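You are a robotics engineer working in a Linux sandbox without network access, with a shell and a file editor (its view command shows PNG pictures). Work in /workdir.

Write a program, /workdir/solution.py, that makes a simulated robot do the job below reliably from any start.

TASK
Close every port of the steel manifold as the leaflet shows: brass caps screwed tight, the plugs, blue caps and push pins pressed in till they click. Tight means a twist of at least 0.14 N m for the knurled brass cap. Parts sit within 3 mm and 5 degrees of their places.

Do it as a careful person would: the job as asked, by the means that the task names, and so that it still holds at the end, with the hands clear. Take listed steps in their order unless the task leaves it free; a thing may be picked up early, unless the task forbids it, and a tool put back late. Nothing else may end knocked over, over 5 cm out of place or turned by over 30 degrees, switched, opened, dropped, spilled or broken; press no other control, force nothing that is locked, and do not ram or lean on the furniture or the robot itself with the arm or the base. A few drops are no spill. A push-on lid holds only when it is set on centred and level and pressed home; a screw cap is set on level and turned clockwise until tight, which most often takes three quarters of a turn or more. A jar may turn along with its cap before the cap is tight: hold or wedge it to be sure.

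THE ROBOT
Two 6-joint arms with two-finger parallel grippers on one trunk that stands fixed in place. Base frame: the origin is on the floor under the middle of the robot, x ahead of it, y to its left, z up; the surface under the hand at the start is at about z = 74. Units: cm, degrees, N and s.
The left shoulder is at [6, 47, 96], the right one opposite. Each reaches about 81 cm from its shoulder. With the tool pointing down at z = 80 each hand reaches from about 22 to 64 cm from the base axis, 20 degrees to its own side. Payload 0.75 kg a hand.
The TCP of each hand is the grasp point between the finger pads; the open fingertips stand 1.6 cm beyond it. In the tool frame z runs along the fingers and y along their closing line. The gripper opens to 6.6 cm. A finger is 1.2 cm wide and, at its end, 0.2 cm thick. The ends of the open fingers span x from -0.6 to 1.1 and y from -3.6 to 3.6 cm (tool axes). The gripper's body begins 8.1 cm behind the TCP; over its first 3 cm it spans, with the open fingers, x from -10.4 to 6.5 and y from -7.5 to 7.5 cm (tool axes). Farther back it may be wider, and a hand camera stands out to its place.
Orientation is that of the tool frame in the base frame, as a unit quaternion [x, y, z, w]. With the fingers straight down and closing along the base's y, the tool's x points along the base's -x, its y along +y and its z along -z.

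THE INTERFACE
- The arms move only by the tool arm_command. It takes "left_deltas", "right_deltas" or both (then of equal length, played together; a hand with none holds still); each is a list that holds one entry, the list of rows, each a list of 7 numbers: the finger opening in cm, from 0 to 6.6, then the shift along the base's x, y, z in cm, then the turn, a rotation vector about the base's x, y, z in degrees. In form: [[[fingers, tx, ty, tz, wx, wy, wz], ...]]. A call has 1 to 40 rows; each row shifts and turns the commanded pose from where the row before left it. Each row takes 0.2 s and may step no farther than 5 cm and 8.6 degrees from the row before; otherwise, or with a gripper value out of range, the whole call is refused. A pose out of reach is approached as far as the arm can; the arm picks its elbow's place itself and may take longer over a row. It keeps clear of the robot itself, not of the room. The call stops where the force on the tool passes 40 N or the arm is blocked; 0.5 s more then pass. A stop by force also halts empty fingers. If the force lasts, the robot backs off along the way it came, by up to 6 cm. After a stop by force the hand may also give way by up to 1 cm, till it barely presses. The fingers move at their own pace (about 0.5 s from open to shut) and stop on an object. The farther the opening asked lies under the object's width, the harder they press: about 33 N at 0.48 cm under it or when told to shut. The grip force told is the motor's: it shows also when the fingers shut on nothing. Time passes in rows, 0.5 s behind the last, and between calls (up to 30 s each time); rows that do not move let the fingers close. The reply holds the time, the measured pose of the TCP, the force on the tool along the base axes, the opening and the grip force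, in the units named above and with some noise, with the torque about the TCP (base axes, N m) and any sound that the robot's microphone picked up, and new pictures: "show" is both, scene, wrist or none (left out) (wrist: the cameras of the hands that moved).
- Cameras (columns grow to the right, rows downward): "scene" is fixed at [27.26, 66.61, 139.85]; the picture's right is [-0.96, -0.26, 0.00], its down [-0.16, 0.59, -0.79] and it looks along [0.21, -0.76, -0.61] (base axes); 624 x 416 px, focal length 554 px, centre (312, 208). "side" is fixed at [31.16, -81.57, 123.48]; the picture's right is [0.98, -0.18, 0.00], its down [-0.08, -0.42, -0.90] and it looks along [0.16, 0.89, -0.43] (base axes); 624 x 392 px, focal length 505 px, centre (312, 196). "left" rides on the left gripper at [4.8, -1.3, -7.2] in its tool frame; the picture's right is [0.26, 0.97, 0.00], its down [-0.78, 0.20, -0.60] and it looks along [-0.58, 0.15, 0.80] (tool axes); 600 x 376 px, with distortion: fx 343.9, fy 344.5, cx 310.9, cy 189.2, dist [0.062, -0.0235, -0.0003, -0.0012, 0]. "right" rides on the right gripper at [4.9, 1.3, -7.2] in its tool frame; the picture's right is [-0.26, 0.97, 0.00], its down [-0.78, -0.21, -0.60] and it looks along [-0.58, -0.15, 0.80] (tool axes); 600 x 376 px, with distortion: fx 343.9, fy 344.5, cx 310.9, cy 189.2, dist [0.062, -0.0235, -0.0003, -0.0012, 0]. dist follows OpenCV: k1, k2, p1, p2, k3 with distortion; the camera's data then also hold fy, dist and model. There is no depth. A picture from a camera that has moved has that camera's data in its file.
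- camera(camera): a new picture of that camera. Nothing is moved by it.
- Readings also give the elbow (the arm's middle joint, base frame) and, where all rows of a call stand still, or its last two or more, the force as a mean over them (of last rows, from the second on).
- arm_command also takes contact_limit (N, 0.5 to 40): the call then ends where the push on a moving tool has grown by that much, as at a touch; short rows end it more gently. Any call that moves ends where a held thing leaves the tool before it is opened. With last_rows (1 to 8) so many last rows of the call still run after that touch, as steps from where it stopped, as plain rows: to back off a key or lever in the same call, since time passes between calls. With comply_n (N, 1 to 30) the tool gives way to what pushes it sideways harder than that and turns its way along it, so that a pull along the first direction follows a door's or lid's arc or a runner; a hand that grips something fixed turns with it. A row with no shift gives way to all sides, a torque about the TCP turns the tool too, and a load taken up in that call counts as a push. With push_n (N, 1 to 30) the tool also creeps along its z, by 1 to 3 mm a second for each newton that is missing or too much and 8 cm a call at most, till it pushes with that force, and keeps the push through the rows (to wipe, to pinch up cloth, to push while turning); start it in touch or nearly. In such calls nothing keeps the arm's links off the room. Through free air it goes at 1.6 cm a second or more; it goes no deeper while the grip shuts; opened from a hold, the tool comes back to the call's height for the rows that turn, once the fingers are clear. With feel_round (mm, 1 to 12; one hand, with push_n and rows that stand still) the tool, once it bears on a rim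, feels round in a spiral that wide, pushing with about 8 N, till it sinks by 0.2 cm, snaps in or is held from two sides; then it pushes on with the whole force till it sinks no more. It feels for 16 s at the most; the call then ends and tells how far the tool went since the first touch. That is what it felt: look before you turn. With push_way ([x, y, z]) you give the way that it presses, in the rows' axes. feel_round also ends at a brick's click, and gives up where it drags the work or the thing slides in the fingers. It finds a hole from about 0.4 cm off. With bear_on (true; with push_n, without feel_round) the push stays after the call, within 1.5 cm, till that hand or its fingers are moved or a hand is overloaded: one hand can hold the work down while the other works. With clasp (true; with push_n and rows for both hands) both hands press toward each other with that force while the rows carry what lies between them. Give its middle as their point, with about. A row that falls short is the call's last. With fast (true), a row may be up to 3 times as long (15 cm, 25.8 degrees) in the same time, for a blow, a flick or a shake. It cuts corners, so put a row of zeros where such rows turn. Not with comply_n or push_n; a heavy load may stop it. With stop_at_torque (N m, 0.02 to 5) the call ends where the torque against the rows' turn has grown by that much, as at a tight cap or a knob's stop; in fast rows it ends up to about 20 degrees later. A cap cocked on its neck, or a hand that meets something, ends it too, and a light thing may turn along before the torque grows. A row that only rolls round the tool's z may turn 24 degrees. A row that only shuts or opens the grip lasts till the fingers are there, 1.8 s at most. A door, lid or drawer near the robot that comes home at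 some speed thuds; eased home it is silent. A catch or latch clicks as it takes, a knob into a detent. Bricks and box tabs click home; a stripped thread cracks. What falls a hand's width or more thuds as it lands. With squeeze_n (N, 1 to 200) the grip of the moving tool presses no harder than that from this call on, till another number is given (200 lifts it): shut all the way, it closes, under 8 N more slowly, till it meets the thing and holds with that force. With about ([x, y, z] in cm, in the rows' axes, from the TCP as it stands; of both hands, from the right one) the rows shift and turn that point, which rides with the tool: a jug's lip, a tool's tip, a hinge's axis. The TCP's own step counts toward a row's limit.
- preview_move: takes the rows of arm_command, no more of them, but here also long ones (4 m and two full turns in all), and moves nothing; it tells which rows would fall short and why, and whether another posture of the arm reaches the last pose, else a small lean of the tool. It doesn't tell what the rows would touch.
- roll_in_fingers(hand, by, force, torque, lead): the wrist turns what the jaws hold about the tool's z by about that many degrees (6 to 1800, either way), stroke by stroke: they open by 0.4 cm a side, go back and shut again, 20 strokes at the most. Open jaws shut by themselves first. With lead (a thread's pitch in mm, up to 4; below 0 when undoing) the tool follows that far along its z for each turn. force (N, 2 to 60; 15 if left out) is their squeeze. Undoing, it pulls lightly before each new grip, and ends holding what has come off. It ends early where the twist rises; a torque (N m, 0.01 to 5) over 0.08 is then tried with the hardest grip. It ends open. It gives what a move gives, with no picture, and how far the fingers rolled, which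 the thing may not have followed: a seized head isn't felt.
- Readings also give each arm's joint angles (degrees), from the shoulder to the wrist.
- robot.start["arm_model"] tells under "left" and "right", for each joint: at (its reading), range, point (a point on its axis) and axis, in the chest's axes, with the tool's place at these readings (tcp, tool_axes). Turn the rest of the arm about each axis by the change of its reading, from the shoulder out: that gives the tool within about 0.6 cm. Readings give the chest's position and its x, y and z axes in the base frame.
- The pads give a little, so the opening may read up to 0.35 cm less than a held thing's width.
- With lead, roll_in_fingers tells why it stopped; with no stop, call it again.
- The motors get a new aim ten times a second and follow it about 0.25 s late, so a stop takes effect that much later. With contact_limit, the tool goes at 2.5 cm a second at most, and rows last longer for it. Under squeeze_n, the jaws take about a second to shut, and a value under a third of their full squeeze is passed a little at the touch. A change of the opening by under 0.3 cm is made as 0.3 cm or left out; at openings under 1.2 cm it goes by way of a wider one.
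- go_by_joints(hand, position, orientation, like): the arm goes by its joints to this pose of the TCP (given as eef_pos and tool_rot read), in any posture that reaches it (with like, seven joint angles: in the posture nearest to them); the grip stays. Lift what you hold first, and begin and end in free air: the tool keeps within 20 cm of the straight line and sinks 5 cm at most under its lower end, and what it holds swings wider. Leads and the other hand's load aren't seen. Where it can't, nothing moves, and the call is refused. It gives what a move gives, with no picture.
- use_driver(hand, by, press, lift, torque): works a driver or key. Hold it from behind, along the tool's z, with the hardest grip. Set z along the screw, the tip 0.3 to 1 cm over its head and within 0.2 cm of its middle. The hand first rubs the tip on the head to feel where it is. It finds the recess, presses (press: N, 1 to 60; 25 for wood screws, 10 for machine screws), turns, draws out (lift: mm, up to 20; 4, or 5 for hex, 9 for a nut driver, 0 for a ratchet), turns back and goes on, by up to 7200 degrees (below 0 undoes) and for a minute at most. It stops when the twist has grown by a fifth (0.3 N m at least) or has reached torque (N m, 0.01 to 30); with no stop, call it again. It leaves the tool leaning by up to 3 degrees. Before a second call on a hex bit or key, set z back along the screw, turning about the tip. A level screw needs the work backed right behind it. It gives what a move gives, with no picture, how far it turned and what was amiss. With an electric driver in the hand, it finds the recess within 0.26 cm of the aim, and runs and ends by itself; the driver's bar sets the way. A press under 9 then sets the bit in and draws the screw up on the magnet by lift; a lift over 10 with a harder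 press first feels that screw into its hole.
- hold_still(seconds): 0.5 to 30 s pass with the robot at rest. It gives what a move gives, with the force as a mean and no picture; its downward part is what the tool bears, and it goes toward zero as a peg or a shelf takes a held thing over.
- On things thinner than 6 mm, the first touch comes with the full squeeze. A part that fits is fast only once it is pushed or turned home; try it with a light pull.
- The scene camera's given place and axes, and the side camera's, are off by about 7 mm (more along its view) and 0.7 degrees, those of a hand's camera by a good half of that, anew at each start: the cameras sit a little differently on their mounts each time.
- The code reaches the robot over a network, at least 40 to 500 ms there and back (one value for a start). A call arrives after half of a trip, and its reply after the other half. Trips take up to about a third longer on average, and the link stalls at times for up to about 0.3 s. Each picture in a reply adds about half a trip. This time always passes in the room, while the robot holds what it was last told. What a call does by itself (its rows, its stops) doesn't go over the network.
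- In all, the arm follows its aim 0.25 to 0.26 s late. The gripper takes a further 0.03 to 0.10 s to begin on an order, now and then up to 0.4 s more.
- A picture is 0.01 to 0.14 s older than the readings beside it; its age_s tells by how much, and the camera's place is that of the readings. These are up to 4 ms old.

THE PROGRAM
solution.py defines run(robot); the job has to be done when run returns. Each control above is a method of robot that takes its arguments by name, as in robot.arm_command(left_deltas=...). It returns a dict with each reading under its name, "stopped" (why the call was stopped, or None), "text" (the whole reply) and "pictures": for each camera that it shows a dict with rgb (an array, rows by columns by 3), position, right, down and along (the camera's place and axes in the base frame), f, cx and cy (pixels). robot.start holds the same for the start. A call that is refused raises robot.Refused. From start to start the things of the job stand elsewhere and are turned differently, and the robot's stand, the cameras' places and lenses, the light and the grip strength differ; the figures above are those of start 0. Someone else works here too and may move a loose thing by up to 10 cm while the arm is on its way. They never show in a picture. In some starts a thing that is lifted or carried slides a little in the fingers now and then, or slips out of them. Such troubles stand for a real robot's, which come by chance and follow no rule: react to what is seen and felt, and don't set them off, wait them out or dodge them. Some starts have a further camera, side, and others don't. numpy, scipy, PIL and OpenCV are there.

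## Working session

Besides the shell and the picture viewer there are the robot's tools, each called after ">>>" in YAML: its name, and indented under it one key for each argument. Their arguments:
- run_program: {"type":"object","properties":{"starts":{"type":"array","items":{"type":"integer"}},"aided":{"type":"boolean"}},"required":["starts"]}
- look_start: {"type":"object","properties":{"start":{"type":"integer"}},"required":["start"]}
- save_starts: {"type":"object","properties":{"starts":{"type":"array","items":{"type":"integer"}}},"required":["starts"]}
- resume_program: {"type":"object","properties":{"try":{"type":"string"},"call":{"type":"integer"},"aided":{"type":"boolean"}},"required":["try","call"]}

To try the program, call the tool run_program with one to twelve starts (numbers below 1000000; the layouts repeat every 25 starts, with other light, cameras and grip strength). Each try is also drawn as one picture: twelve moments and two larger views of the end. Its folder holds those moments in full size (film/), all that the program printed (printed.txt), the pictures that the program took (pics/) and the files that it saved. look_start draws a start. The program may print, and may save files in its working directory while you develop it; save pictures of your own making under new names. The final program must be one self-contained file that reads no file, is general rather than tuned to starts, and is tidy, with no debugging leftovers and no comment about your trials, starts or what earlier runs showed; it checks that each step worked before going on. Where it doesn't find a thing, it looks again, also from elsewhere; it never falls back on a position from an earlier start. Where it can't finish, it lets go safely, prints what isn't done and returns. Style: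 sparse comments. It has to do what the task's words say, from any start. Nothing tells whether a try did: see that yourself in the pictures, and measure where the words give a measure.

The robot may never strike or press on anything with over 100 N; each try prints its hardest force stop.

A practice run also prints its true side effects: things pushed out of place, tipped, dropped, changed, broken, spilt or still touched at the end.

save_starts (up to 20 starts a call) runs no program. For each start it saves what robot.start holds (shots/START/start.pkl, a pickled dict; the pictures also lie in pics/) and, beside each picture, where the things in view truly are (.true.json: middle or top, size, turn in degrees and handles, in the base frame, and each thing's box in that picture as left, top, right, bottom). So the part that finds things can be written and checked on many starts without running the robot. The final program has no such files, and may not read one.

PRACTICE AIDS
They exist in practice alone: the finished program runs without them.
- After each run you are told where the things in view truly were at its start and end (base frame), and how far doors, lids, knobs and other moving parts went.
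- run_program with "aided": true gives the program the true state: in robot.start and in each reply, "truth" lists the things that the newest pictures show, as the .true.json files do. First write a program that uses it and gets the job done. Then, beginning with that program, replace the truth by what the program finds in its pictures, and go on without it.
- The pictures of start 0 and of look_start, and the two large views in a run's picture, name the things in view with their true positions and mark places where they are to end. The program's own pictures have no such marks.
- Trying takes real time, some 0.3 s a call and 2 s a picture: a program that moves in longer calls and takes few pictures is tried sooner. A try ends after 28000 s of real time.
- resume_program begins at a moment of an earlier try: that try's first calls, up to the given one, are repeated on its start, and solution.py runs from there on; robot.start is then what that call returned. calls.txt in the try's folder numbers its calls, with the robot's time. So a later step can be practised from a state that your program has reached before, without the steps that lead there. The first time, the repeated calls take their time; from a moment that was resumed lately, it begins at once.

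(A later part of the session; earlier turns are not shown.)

>>> run_program:
  starts: [1000,1001,1002,1003,1004,1005,1006,1007,1008,1009,1010,1011]
  aided: false

```text
start 1000: the program ran to its end; ended at 1581 s after 927 calls; force stops 0; side effects: none; picture: runs/038_start1000/film.png
truly, at the start (base frame, cm): valve face cover middle [59.0, 23.6, 74.7], turned -94.0 degrees; large port plug middle [68.7, -9.1, 75.3], turned -77.0 degrees; large port plug middle [68.7, -19.7, 75.3], turned -106.0 degrees; small port plug middle [54.7, -17.3, 75.3], turned -106.0 degrees; small port plug middle [60.0, -24.0, 75.3], turned -63.0 degrees; small port plug middle [58.0, -33.4, 75.3], turned -85.0 degrees; thread cap middle [41.6, -13.2, 74.8], turned -110.0 degrees; thread cap middle [49.0, -28.6, 74.8], turned -75.0 degrees; knurled brass cap middle [35.6, 11.0, 74.9], turned -79.0 degrees; knurled brass cap middle [48.2, 23.0, 74.9], turned -63.0 degrees; push pin middle [67.0, 28.2, 76.2], turned -80.0 degrees; push pin middle [67.8, 23.9, 76.2], turned -80.0 degrees; steel manifold middle [55.7, 1.0, 77.3], turned -90.0 degrees; push pin holder middle [67.4, 26.0, 75.3], turned -80.0 degrees
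truly, at the end (base frame, cm): valve face cover middle [58.7, 1.0, 79.2], turned -89.0 degrees; large port plug middle [58.7, -8.8, 78.7], turned -4.0 degrees; large port plug middle [58.7, 10.8, 78.7], turned -25.0 degrees; small port plug middle [52.5, 1.0, 78.7], turned -91.0 degrees; small port plug middle [52.5, 4.6, 78.7], turned 32.0 degrees; small port plug middle [52.5, -2.6, 78.7], turned -52.0 degrees; thread cap middle [58.7, 7.0, 80.2], turned -92.0 degrees; thread cap middle [58.7, -5.0, 80.2], turned 35.0 degrees; knurled brass cap middle [52.5, -8.6, 80.2], turned -58.0 degrees; knurled brass cap middle [52.5, 10.6, 80.2], turned -26.0 degrees; push pin middle [58.7, 3.2, 79.5], turned -104.0 degrees; push pin middle [58.7, -1.2, 79.6], turned -124.0 degrees
The brass cap on M1 holds against 0.23 N m.
The brass cap on M2 holds against 0.27 N m.
Trying again, as the yellow plug does not find its port.
Every port is closed.

start 1001: the program ran to its end; ended at 1656 s after 865 calls; force stops 0; side effects: none; picture: runs/038_start1001/film.png
truly, at the start (base frame, cm): valve face cover middle [50.7, 22.7, 74.7], turned -104.0 degrees; large port plug middle [72.1, -17.2, 75.3], turned -63.0 degrees; large port plug middle [64.3, -26.7, 75.3], turned -114.0 degrees; small port plug middle [50.6, -22.2, 75.3], turned -104.0 degrees; small port plug middle [56.8, -25.6, 75.3], turned -113.0 degrees; small port plug middle [56.0, -31.2, 75.3], turned -92.0 degrees; thread cap middle [41.9, -12.1, 74.8], turned -61.0 degrees; thread cap middle [48.1, -27.5, 74.8], turned -64.0 degrees; knurled brass cap middle [46.1, 14.4, 74.9], turned -109.0 degrees; knurled brass cap middle [44.1, 21.2, 74.9], turned -107.0 degrees; push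 pin middle [67.0, 12.2, 76.2], turned -92.0 degrees; push pin middle [66.8, 7.8, 76.2], turned -92.0 degrees; steel manifold middle [55.7, 1.0, 77.3], turned -90.0 degrees
truly, at the end (base frame, cm): valve face cover middle [58.7, 1.0, 79.2], turned -90.0 degrees; large port plug middle [58.7, -8.8, 78.7], turned -22.0 degrees; large port plug middle [58.7, 10.8, 78.7], turned -68.0 degrees; small port plug middle [52.5, 4.6, 78.7], turned -165.0 degrees; small port plug middle [52.5, 1.0, 78.7], turned -65.0 degrees; small port plug middle [52.5, -2.6, 78.7], turned -63.0 degrees; thread cap middle [58.7, 7.0, 80.2], turned -52.0 degrees; thread cap middle [58.7, -5.0, 80.2], turned -112.0 degrees; knurled brass cap middle [52.5, -8.6, 80.2], turned -99.0 degrees; knurled brass cap middle [52.5, 10.6, 80.2], turned -67.0 degrees; push pin middle [58.7, -1.2, 79.6], turned -101.0 degrees; push pin middle [58.7, 3.2, 79.6], turned -79.0 degrees
The brass cap on M1 holds against 0.16 N m.
The brass cap on M2 holds against 0.20 N m.
Trying again, as the blue cap is no longer where it was.
Every port is closed.

start 1002: the program ran to its end; ended at 1648 s after 854 calls; force stops 0; side effects: none; picture: runs/038_start1002/film.png
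truly, at the start (base frame, cm): valve face cover middle [54.1, 18.6, 74.7], turned -97.0 degrees; large port plug middle [68.3, -19.3, 75.3], turned -78.0 degrees; large port plug middle [62.4, -28.2, 75.3], turned -110.0 degrees; small port plug middle [56.0, -15.3, 75.3], turned -120.0 degrees; small port plug middle [67.6, -13.0, 75.3], turned -90.0 degrees; small port plug middle [46.9, -30.1, 75.3], turned -109.0 degrees; thread cap middle [49.0, -14.3, 74.8], turned -109.0 degrees; thread cap middle [61.0, -20.4, 74.8], turned -78.0 degrees; knurled brass cap middle [38.3, 16.3, 74.9], turned -83.0 degrees; knurled brass cap middle [49.0, 27.7, 74.9], turned -121.0 degrees; push pin middle [64.2, 27.7, 76.2], turned -89.0 degrees; push pin middle [64.3, 23.3, 76.2], turned -89.0 degrees; steel manifold middle [55.7, 1.0, 77.3], turned -90.0 degrees; push pin holder middle [64.2, 25.5, 75.3], turned -89.0 degrees
truly, at the end (base frame, cm): valve face cover middle [58.7, 1.0, 79.2], turned -90.0 degrees; large port plug middle [58.7, -8.8, 78.7], turned -45.0 degrees; large port plug middle [58.7, 10.8, 78.7], turned -58.0 degrees; small port plug middle [52.5, 1.0, 78.7], turned -104.0 degrees; small port plug middle [52.5, -2.6, 78.7], turned -104.0 degrees; small port plug middle [52.5, 4.6, 78.7], turned 174.0 degrees; thread cap middle [58.7, 7.0, 80.2], turned -92.0 degrees; thread cap middle [58.7, -5.0, 80.2], turned -60.0 degrees; knurled brass cap middle [52.5, -8.6, 80.2], turned -71.0 degrees; knurled brass cap middle [52.5, 10.6, 80.2], turned -91.0 degrees; push pin middle [58.7, 3.2, 79.5], turned -112.0 degrees; push pin middle [58.7, -1.2, 79.6], turned -143.0 degrees; push pin holder middle [64.2, 25.5, 75.3], turned -89.0 degrees
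The brass cap on M1 holds against 0.22 N m.
The brass cap on M2 holds against 0.27 N m.
Every port is closed.

start 1003: the program ran to its end; ended at 1376 s after 816 calls; force stops 0; side effects: none; picture: runs/038_start1003/film.png
truly, at the start (base frame, cm): valve face cover middle [51.8, 22.6, 74.7], turned -89.0 degrees; large port plug middle [65.9, -19.2, 75.3], turned -84.0 degrees; large port plug middle [63.8, -26.7, 75.3], turned -103.0 degrees; small port plug middle [43.4, -11.9, 75.3], turned -103.0 degrees; small port plug middle [58.2, -22.1, 75.3], turned -64.0 degrees; small port plug middle [58.4, -16.5, 75.3], turned -106.0 degrees; thread cap middle [42.6, -6.2, 74.8], turned -80.0 degrees; thread cap middle [46.4, -19.3, 74.8], turned -99.0 degrees; knurled brass cap middle [37.9, 11.7, 74.9], turned -65.0 degrees; knurled brass cap middle [44.4, 20.0, 74.9], turned -79.0 degrees; push pin middle [66.2, 28.8, 76.2], turned -108.0 degrees; push pin middle [64.8, 24.6, 76.2], turned -108.0 degrees; steel manifold middle [55.7, 1.0, 77.3], turned -90.0 degrees; push pin holder middle [65.5, 26.7, 75.3], turned -108.0 degrees
truly, at the end (base frame, cm): valve face cover middle [58.7, 1.0, 79.2], turned -90.0 degrees; large port plug middle [58.7, -8.8, 78.7], turned -60.0 degrees; large port plug middle [58.7, 10.8, 78.7], turned -54.0 degrees; small port plug middle [52.5, -2.6, 78.7], turned -98.0 degrees; small port plug middle [52.5, 1.0, 78.7], turned -45.0 degrees; small port plug middle [52.5, 4.6, 78.7], turned -88.0 degrees; thread cap middle [58.7, 7.0, 80.2], turned -72.0 degrees; thread cap middle [58.7, -5.0, 80.2], turned -4.0 degrees; knurled brass cap middle [52.5, 10.6, 80.2], turned -11.0 degrees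; knurled brass cap middle [52.5, -8.6, 80.2], turned -68.0 degrees; push pin middle [58.7, 3.2, 79.6], turned -134.0 degrees; push pin middle [58.7, -1.2, 79.6], turned -165.0 degrees; push pin holder middle [65.5, 26.7, 75.3], turned -108.0 degrees
The brass cap on M1 holds against 0.22 N m.
The brass cap on M2 holds against 0.22 N m.
Every port is closed.

start 1004: the program ran to its end; ended at 1533 s after 843 calls; force stops 0; side effects: none; picture: runs/038_start1004/film.png
truly, at the start (base frame, cm): valve face cover middle [56.1, 19.8, 74.7], turned -101.0 degrees; large port plug middle [66.8, -17.9, 75.3], turned -107.0 degrees; large port plug middle [65.8, -26.9, 75.3], turned -118.0 degrees; small port plug middle [44.8, -9.9, 75.3], turned -91.0 degrees; small port plug middle [46.0, -22.4, 75.3], turned -77.0 degrees; small port plug middle [52.2, -18.1, 75.3], turned -107.0 degrees; thread cap middle [39.7, -18.5, 74.8], turned -104.0 degrees; thread cap middle [38.3, -23.4, 74.8], turned -99.0 degrees; knurled brass cap middle [37.9, 12.0, 74.9], turned -91.0 degrees; knurled brass cap middle [50.1, 27.6, 74.9], turned -72.0 degrees; push pin middle [65.1, 23.7, 76.2], turned -114.0 degrees; push pin middle [63.3, 19.7, 76.2], turned -114.0 degrees; steel manifold middle [55.7, 1.0, 77.3], turned -90.0 degrees; push pin holder middle [64.2, 21.7, 75.3], turned -114.0 degrees
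truly, at the end (base frame, cm): valve face cover middle [58.7, 1.0, 79.2], turned -90.0 degrees; large port plug middle [58.7, -8.8, 78.7], turned -78.0 degrees; large port plug middle [58.7, 10.8, 78.7], turned -66.0 degrees; small port plug middle [52.5, -2.6, 78.7], turned -86.0 degrees; small port plug middle [52.5, 4.6, 78.7], turned -157.0 degrees; small port plug middle [52.5, 1.0, 78.7], turned -97.0 degrees; thread cap middle [58.7, 7.0, 80.2], turned -82.0 degrees; thread cap middle [58.7, -5.0, 80.2], turned 23.0 degrees; knurled brass cap middle [52.5, 10.6, 80.2], turned -36.0 degrees; knurled brass cap middle [52.5, -8.6, 80.2], turned -82.0 degrees; push pin middle [58.7, -1.2, 79.6], turned -99.0 degrees; push pin middle [58.7, 3.2, 79.6], turned -125.0 degrees
The brass cap on M1 holds against 0.17 N m.
The brass cap on M2 holds against 0.17 N m.
Every port is closed.

start 1005: the program ran to its end; ended at 1457 s after 830 calls; force stops 0; side effects: none; picture: runs/038_start1005/film.png
truly, at the start (base frame, cm): valve face cover middle [55.8, 24.7, 74.7], turned -88.0 degrees; large port plug middle [63.2, -14.4, 75.3], turned -77.0 degrees; large port plug middle [62.8, -29.3, 75.3], turned -94.0 degrees; small port plug middle [53.6, -17.1, 75.3], turned -68.0 degrees; small port plug middle [42.7, -24.9, 75.3], turned -128.0 degrees; small port plug middle [55.1, -31.4, 75.3], turned -100.0 degrees; thread cap middle [45.2, -9.2, 74.8], turned -71.0 degrees; thread cap middle [49.7, -29.6, 74.8], turned -90.0 degrees; knurled brass cap middle [44.3, 21.1, 74.9], turned -114.0 degrees; knurled brass cap middle [48.6, 26.6, 74.9], turned -54.0 degrees; push pin middle [71.5, 26.4, 76.2], turned -89.0 degrees; push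 pin middle [71.6, 22.0, 76.2], turned -89.0 degrees; steel manifold middle [55.7, 1.0, 77.3], turned -90.0 degrees
truly, at the end (base frame, cm): valve face cover middle [58.7, 1.0, 79.2], turned -90.0 degrees; large port plug middle [58.7, -8.8, 78.7], turned -78.0 degrees; large port plug middle [58.7, 10.8, 78.7], turned -48.0 degrees; small port plug middle [52.5, 1.0, 78.7], turned -56.0 degrees; small port plug middle [52.5, 4.6, 78.7], turned 11.0 degrees; small port plug middle [52.5, -2.6, 78.7], turned -76.0 degrees; thread cap middle [58.7, 7.0, 80.2], turned -64.0 degrees; thread cap middle [58.7, -5.0, 80.2], turned 16.0 degrees; knurled brass cap middle [52.5, -8.6, 80.2], turned -111.0 degrees; knurled brass cap middle [52.5, 10.6, 80.2], turned -22.0 degrees; push pin middle [58.7, -1.2, 79.6], turned -119.0 degrees; push pin middle [58.7, 3.2, 79.6], turned -117.0 degrees
The brass cap on M1 holds against 0.22 N m.
The brass cap on M2 holds against 0.27 N m.
Trying again, as the yellow plug is no longer where it was.
Every port is closed.

start 1006: the program ran to its end; ended at 1571 s after 830 calls; force stops 0; side effects: none; picture: runs/038_start1006/film.png
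truly, at the start (base frame, cm): valve face cover middle [55.3, 21.2, 74.7], turned -72.0 degrees; large port plug middle [65.5, -16.4, 75.3], turned -98.0 degrees; large port plug middle [67.8, -25.0, 75.3], turned -96.0 degrees; small port plug middle [49.6, -16.8, 75.3], turned -96.0 degrees; small port plug middle [57.3, -19.3, 75.3], turned -113.0 degrees; small port plug middle [68.1, -29.9, 75.3], turned -58.0 degrees; thread cap middle [37.0, -7.9, 74.8], turned -92.0 degrees; thread cap middle [36.2, -15.5, 74.8], turned -94.0 degrees; knurled brass cap middle [38.3, 15.4, 74.9], turned -55.0 degrees; knurled brass cap middle [39.8, 26.2, 74.9], turned -55.0 degrees; push pin middle [64.2, 21.3, 76.2], turned -94.0 degrees; push pin middle [64.0, 16.9, 76.2], turned -94.0 degrees; steel manifold middle [55.7, 1.0, 77.3], turned -90.0 degrees
truly, at the end (base frame, cm): valve face cover middle [58.7, 1.0, 79.2], turned -90.0 degrees; large port plug middle [58.7, -8.8, 78.7], turned -88.0 degrees; large port plug middle [58.7, 10.8, 78.7], turned -58.0 degrees; small port plug middle [52.5, -2.6, 78.7], turned -78.0 degrees; small port plug middle [52.5, 1.0, 78.7], turned -98.0 degrees; small port plug middle [52.5, 4.6, 78.7], turned -29.0 degrees; thread cap middle [58.7, 7.0, 80.2], turned -78.0 degrees; thread cap middle [58.7, -5.0, 80.2], turned 12.0 degrees; knurled brass cap middle [52.5, 10.6, 80.2], turned -4.0 degrees; knurled brass cap middle [52.5, -8.6, 80.2], turned -51.0 degrees; push pin middle [58.7, -1.2, 79.6], turned -98.0 degrees; push pin middle [58.7, 3.2, 79.6], turned -105.0 degrees
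The brass cap on M1 holds against 0.25 N m.
The brass cap on M2 holds against 0.22 N m.
Every port is closed.

start 1007: the program ran to its end; ended at 1535 s after 834 calls; force stops 0; side effects: none; picture: runs/038_start1007/film.png
truly, at the start (base frame, cm): valve face cover middle [58.7, 26.8, 74.7], turned -88.0 degrees; large port plug middle [65.2, -15.1, 75.3], turned -113.0 degrees; large port plug middle [62.7, -21.3, 75.3], turned -104.0 degrees; small port plug middle [43.0, -7.4, 75.3], turned -84.0 degrees; small port plug middle [54.6, -23.3, 75.3], turned -93.0 degrees; small port plug middle [48.6, -21.2, 75.3], turned -118.0 degrees; thread cap middle [44.7, -16.5, 74.8], turned -109.0 degrees; thread cap middle [46.0, -27.5, 74.8], turned -99.0 degrees; knurled brass cap middle [46.1, 20.2, 74.9], turned -87.0 degrees; knurled brass cap middle [50.6, 30.2, 74.9], turned -107.0 degrees; push pin middle [68.1, 25.5, 76.2], turned -93.0 degrees; push pin middle [67.9, 21.1, 76.2], turned -93.0 degrees; steel manifold middle [55.7, 1.0, 77.3], turned -90.0 degrees
truly, at the end (base frame, cm): valve face cover middle [58.7, 1.0, 79.2], turned -90.0 degrees; large port plug middle [58.7, -8.8, 78.7], turned -102.0 degrees; large port plug middle [58.7, 10.8, 78.7], turned -64.0 degrees; small port plug middle [52.5, 4.6, 78.7], turned -78.0 degrees; small port plug middle [52.5, 1.0, 78.7], turned -75.0 degrees; small port plug middle [52.5, -2.6, 78.7], turned -105.0 degrees; thread cap middle [58.7, 7.0, 80.2], turned -74.0 degrees; thread cap middle [58.7, -5.0, 80.2], turned -176.0 degrees; knurled brass cap middle [52.5, 10.6, 80.2], turned -144.0 degrees; knurled brass cap middle [52.5, -8.6, 80.2], turned -132.0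 degrees; push pin middle [58.7, -1.2, 79.6], turned -119.0 degrees; push pin middle [58.7, 3.2, 79.6], turned -121.0 degrees
The brass cap on M1 holds against 0.24 N m.
The brass cap on M2 holds against 0.20 N m.
Trying again, as the blue cap is no longer where it was.
Every port is closed.

start 1008: the program ran to its end; ended at 1544 s after 812 calls; force stops 0; side effects: none; picture: runs/038_start1008/film.png
truly, at the start (base frame, cm): valve face cover middle [50.3, 26.2, 74.7], turned -122.0 degrees; large port plug middle [65.7, -12.2, 75.3], turned -80.0 degrees; large port plug middle [64.7, -29.9, 75.3], turned -110.0 degrees; small port plug middle [54.9, -15.5, 75.3], turned -127.0 degrees; small port plug middle [46.6, -19.8, 75.3], turned -55.0 degrees; small port plug middle [57.2, -27.1, 75.3], turned -91.0 degrees; thread cap middle [45.9, -12.0, 74.8], turned -125.0 degrees; thread cap middle [38.4, -19.9, 74.8], turned -55.0 degrees; knurled brass cap middle [36.9, 7.0, 74.9], turned -68.0 degrees; knurled brass cap middle [60.7, 30.8, 74.9], turned -124.0 degrees; push pin middle [70.9, 24.7, 76.2], turned -108.0 degrees; push pin middle [69.6, 20.5, 76.2], turned -108.0 degrees
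truly, at the end (base frame, cm): valve face cover middle [58.7, 1.0, 79.2], turned -90.0 degrees; large port plug middle [58.7, -8.8, 78.7], turned -75.0 degrees; large port plug middle [58.7, 10.8, 78.7], turned -59.0 degrees; small port plug middle [52.5, 1.0, 78.7], turned -117.0 degrees; small port plug middle [52.5, 4.6, 78.7], turned 42.0 degrees; small port plug middle [52.5, -2.6, 78.7], turned -63.0 degrees; thread cap middle [58.7, 7.0, 80.2], turned -116.0 degrees; thread cap middle [58.7, -5.0, 80.2], turned 53.0 degrees; knurled brass cap middle [52.5, 10.6, 80.2], turned -8.0 degrees; knurled brass cap middle [52.5, -8.6, 80.2], turned -139.0 degrees; push pin middle [58.7, -1.2, 79.6], turned -128.0 degrees; push pin middle [58.7, 3.2, 79.6], turned -120.0 degrees
The brass cap on M1 holds against 0.28 N m.
The brass cap on M2 holds against 0.19 N m.
Every port is closed.

start 1009: the program ran to its end; ended at 1622 s after 801 calls; force stops 0; side effects: none; picture: runs/038_start1009/film.png
truly, at the start (base frame, cm): valve face cover middle [54.9, 20.8, 74.7], turned -124.0 degrees; large port plug middle [61.6, -20.2, 75.3], turned -90.0 degrees; large port plug middle [73.9, -21.7, 75.3], turned -89.0 degrees; small port plug middle [45.8, -11.3, 75.3], turned -104.0 degrees; small port plug middle [49.1, -23.2, 75.3], turned -80.0 degrees; small port plug middle [44.3, -25.8, 75.3], turned -80.0 degrees; thread cap middle [40.8, -12.1, 74.8], turned -81.0 degrees; thread cap middle [62.0, -24.8, 74.8], turned -87.0 degrees; knurled brass cap middle [38.7, 10.9, 74.9], turned -97.0 degrees; knurled brass cap middle [47.7, 18.3, 74.9], turned -57.0 degrees; push pin middle [65.1, 25.5, 76.2], turned -91.0 degrees; push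 pin middle [65.0, 21.1, 76.2], turned -91.0 degrees; steel manifold middle [55.7, 1.0, 77.3], turned -90.0 degrees; push pin holder middle [65.0, 23.3, 75.3], turned -91.0 degrees
truly, at the end (base frame, cm): valve face cover middle [58.7, 1.0, 79.2], turned -90.0 degrees; large port plug middle [58.7, 10.8, 78.8], turned -54.0 degrees; large port plug middle [58.7, -8.8, 78.7], turned -39.0 degrees; small port plug middle [52.5, 1.0, 78.7], turned -98.0 degrees; small port plug middle [52.5, -2.6, 78.7], turned -62.0 degrees; small port plug middle [52.5, 4.6, 78.7], turned 44.0 degrees; thread cap middle [58.7, 7.0, 80.2], turned -63.0 degrees; thread cap middle [58.7, -5.0, 80.2], turned -86.0 degrees; knurled brass cap middle [52.5, -8.6, 80.2], turned -79.0 degrees; knurled brass cap middle [52.5, 10.6, 80.2], turned -16.0 degrees; push pin middle [58.7, 3.2, 79.6], turned -117.0 degrees; push pin middle [58.7, -1.2, 79.6], turned -122.0 degrees; push pin holder middle [64.8, 23.2, 75.3], turned -93.0 degrees
Trying again, as the brass cap is no longer where it was.
The brass cap on M1 holds against 0.24 N m.
The brass cap on M2 holds against 0.22 N m.
Every port is closed.

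start 1010: the program ran to its end; ended at 1758 s after 873 calls; force stops 0; side effects: none; picture: runs/038_start1010/film.png
truly, at the start (base frame, cm): valve face cover middle [52.9, 11.8, 74.7], turned -54.0 degrees; large port plug middle [68.8, -27.3, 75.3], turned -66.0 degrees; large port plug middle [61.6, -27.8, 75.3], turned -75.0 degrees; small port plug middle [69.2, -16.6, 75.3], turned -123.0 degrees; small port plug middle [64.0, -37.8, 75.3], turned -91.0 degrees; small port plug middle [55.2, -42.3, 75.3], turned -58.0 degrees; thread cap middle [37.7, -24.6, 74.8], turned -61.0 degrees; thread cap middle [47.2, -31.2, 74.8], turned -60.0 degrees; knurled brass cap middle [38.5, -1.5, 74.9], turned -114.0 degrees; knurled brass cap middle [55.3, 21.1, 74.9], turned -112.0 degrees; push pin middle [65.1, 19.1, 76.2], turned -72.0 degrees; push pin middle [66.5, 15.0, 76.2], turned -72.0 degrees; steel manifold middle [55.7, -9.0, 77.3], turned -90.0 degrees; push pin holder middle [65.8, 17.1, 75.3], turned -72.0 degrees
truly, at the end (base frame, cm): valve face cover middle [58.7, -9.0, 79.2], turned -90.0 degrees; large port plug middle [58.7, -18.8, 78.7], turned -31.0 degrees; large port plug middle [58.7, 0.8, 78.7], turned -24.0 degrees; small port plug middle [52.5, -12.6, 78.7], turned -147.0 degrees; small port plug middle [52.5, -9.0, 78.7], turned -56.0 degrees; small port plug middle [52.5, -5.4, 78.7], turned -16.0 degrees; thread cap middle [58.7, -3.0, 80.2], turned 79.0 degrees; thread cap middle [58.7, -15.0, 80.2], turned -29.0 degrees; knurled brass cap middle [52.5, -18.6, 80.2], turned -92.0 degrees; knurled brass cap middle [52.5, 0.6, 80.2], turned -84.0 degrees; push pin middle [58.7, -6.8, 79.6],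 turned -82.0 degrees; push pin middle [58.7, -11.2, 79.5], turned -71.0 degrees
The brass cap on M1 holds against 0.35 N m.
The brass cap on M2 holds against 0.28 N m.
Every port is closed.

start 1011: the program ran to its end; ended at 1827 s after 845 calls; force stops 0; side effects: none; picture: runs/038_start1011/film.png
truly, at the start (base frame, cm): valve face cover middle [50.6, 20.2, 74.7], turned -114.0 degrees; large port plug middle [66.3, -5.8, 75.3], turned -98.0 degrees; large port plug middle [73.7, -23.7, 75.3], turned -76.0 degrees; small port plug middle [45.9, -8.3, 75.3], turned -83.0 degrees; small port plug middle [59.8, -21.5, 75.3], turned -72.0 degrees; small port plug middle [49.8, -20.4, 75.3], turned -112.0 degrees; thread cap middle [35.9, -13.4, 74.8], turned -126.0 degrees; thread cap middle [62.0, -29.8, 74.8], turned -107.0 degrees; knurled brass cap middle [46.2, 11.4, 74.9], turned -93.0 degrees; knurled brass cap middle [48.2, 28.4, 74.9], turned -88.0 degrees; push pin middle [65.2, 28.1, 76.2], turned -106.0 degrees; push pin middle [64.0, 23.9, 76.2], turned -106.0 degrees; steel manifold middle [55.7, 1.0, 77.3], turned -90.0 degrees; push pin holder middle [64.6, 26.0, 75.3], turned -106.0 degrees
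truly, at the end (base frame, cm): valve face cover middle [58.7, 1.0, 79.2], turned -90.0 degrees; large port plug middle [58.7, -8.8, 78.7], turned -30.0 degrees; large port plug middle [58.7, 10.8, 78.7], turned 37.0 degrees; small port plug middle [52.5, 4.6, 78.7], turned -58.0 degrees; small port plug middle [52.5, 1.0, 78.7], turned -53.0 degrees; small port plug middle [52.5, -2.6, 78.7], turned -102.0 degrees; thread cap middle [58.7, 7.0, 80.2], turned -105.0 degrees; thread cap middle [58.7, -5.0, 80.2], turned -86.0 degrees; knurled brass cap middle [52.5, -8.6, 80.2], turned -108.0 degrees; knurled brass cap middle [52.5, 10.6, 80.2], turned -58.0 degrees; push pin middle [58.7, -1.2, 79.6], turned -85.0 degrees; push pin middle [58.7, 3.2, 79.5], turned -123.0 degrees; push pin holder middle [64.5, 25.8, 75.3], turned -106.0 degrees
The brass cap on M1 holds against 0.25 N m.
The brass cap on M2 holds against 0.26 N m.
Every port is closed.
```

View /workdir/runs/038_start1000/film.png

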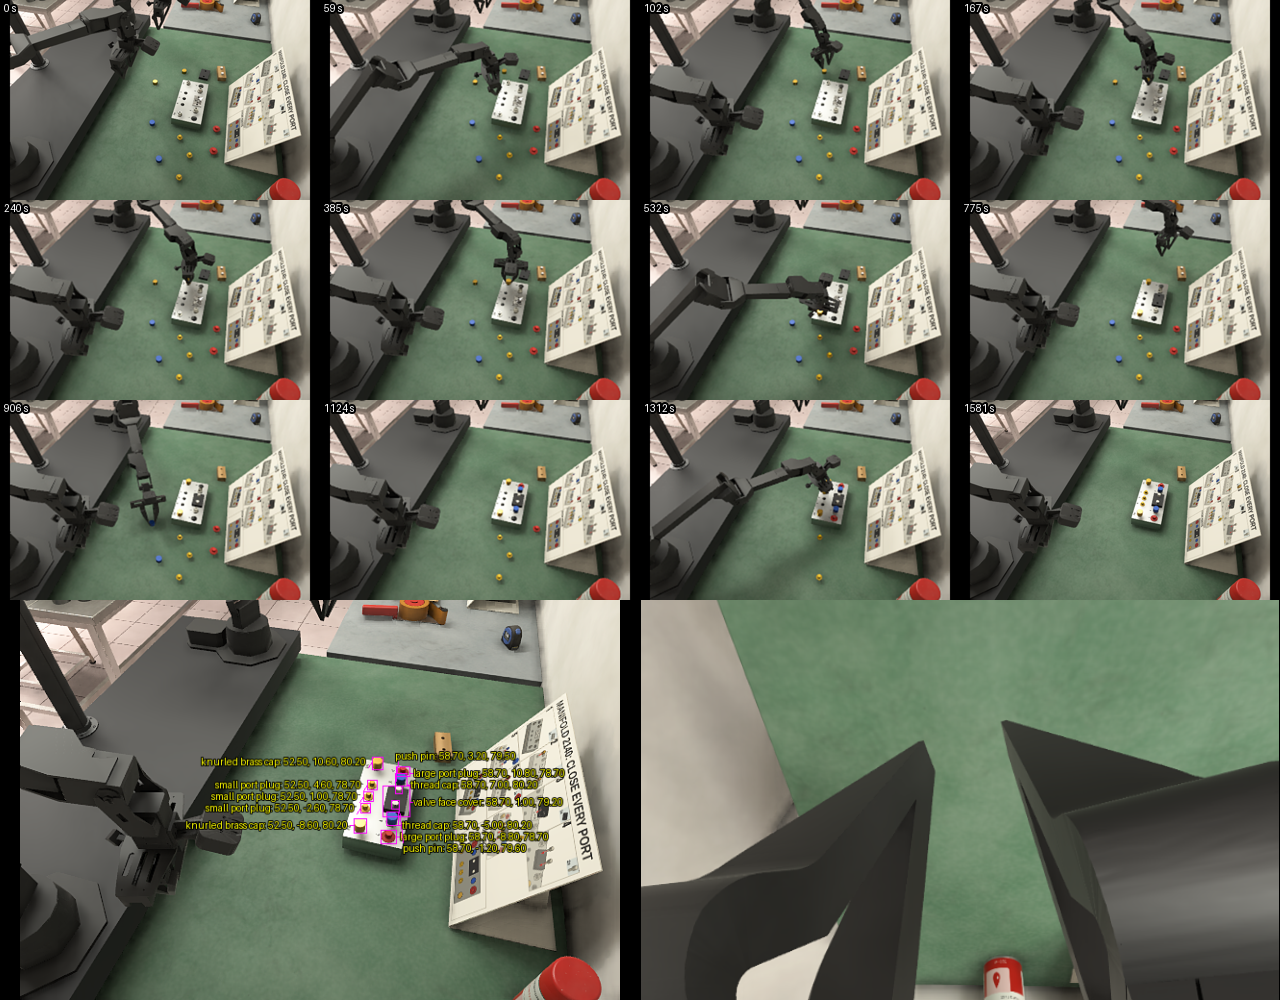

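```bash
cd /workdir; grep -h "missed" runs/03[46]*/said.txt | awk '{print $3}' | sort | uniq -c; for r in 34_225:704:726 34_233:705:726 34_243:744:765; do IFS=: read a b c <<<$r; W=120 tmp/sd $a $b $c "held|entry|lower|press|missed" | sed -E 's/held [0-9.]+ [0-9]+ [0-9.]+ \[[^]]*\] at/held/; s/ z\[[^]]*\] yaw [-0-9.]+//'; echo; done
```

```text
      3 A
      1 B
      1 L
      1 T
      1 left
[704] held [52.61 4.8 79.44] TRUE-me [-0.03 0. 0.02]
[706] held [52.68 4.67 78.92] TRUE-me [-0.01 -0.09 -0.07] z[78.9, 81.4] yaw 
[707] entry [-0.03 -0.07 1.09]
[708] lower 0.82 [0.02 0. 1.02] 
[709] lower 0.55 [0.11 0.11 0.91] 
[710] press 2 [0.1 0.11 0.9] None
[711] press 5 [0.09 0.09 0.89] None
[712] press 8 [0.05 0.09 0.85] None
[712] missed A [0.05 0.09 0.85]
[716] held [52.5 4.34 79.54] TRUE-me [0.03 0.01 0.01] z[79.4, 82.1] yaw 
[718] held [52.54 4.55 78.95] TRUE-me [-0.05 -0.06 -0.] z[78.9, 81.5] ya
[719] entry [-0.31 0.03 1.13]
[720] lower 0.82 [-0.04 -0.04 1.03] 
[721] lower 0.55 [-0.01 -0.06 0.94] 
[722] press 2 [-0.04 -0.07 0.89] None
[723] press 5 [-0.05 -0.04 0.86] None
[724] press 8 [-0.18 -0.18 0.62] None
[725] press 8 [-0.07 -0.1 0.35] None
[726] press 11 [0.02 0.02 -0.08] heard: snap None

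[706] held [51.84 4.89 79.52] TRUE-me [0.03 0.03 -0.07]
[708] held [52.04 4.82 79.03] TRUE-me [0.02 -0.01 -0.08]
[709] entry [0.27 -0.14 1.18]
[710] lower 0.82 [0.25 0.07 1.18] 
[711] press 2 [0.14 -0.04 1.12] None
[712] press 5 [0.11 -0.05 1.1] None
[713] press 8 [0.1 -0.02 1.08] None
[713] missed A [0.1 -0.02 1.08]
[717] held [51.75 4.93 79.6] TRUE-me [0.09 0.06 -0.05] z[79.4, 82.1] yaw
[719] held [51.94 4.83 78.94] TRUE-me [0.03 -0.02 0.01]
[720] entry [-0.21 -0.08 1.19]
[721] lower 0.82 [-0.06 -0.07 1.02] 
[722] lower 0.55 [-0.07 -0.07 0.85] 
[723] lower 0.28 [-0.03 -0.07 0.56] 
[724] lower 0.0 [-0.05 -0.07 0.56] 
[725] press 2 [-0.05 -0.06 0.51] None
[726] press 5 [-0.07 -0.06 0.46] None

[744] held [52.17 4.62 79.55] TRUE-me [-0.03 0.04 0.03]
[746] held [52.14 4.65 78.95] TRUE-me [-0.01 0.01 -0.08] z[78.9, 81.4] yaw 
[747] entry [-0.01 -0.06 1.12]
[748] lower 0.82 [0.03 0.03 1.02] 
[749] lower 0.55 [0.12 0.11 1.02] 
[750] press 2 [0.12 0.09 0.88] None
[751] press 5 [0.11 0.11 0.82] None
[752] press 8 [0.06 0.04 0.75] None
[752] missed A [0.06 0.04 0.75]
[756] held [52.29 4.44 79.65] TRUE-me [-0.01 -0.03 -0.07] z[79.5, 82.2] 
[758] held [52.05 4.52 78.82] TRUE-me [-0.03 -0.07 -0.05] z[78.8, 81.3] yaw
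[759] entry [-0.1 -0.01 1.38]
[760] lower 0.82 [-0.03 -0.02 0.92] 
[761] lower 0.55 [-0.03 -0.02 0.88] 
[762] press 2 [-0.03 -0.04 0.77] None
[763] press 5 [-0.05 -0.09 0.61] None
[764] press 8 [-0.1 -0.13 0.47] None
[765] press 8 [-0.1 -0.14 0.38] None
```

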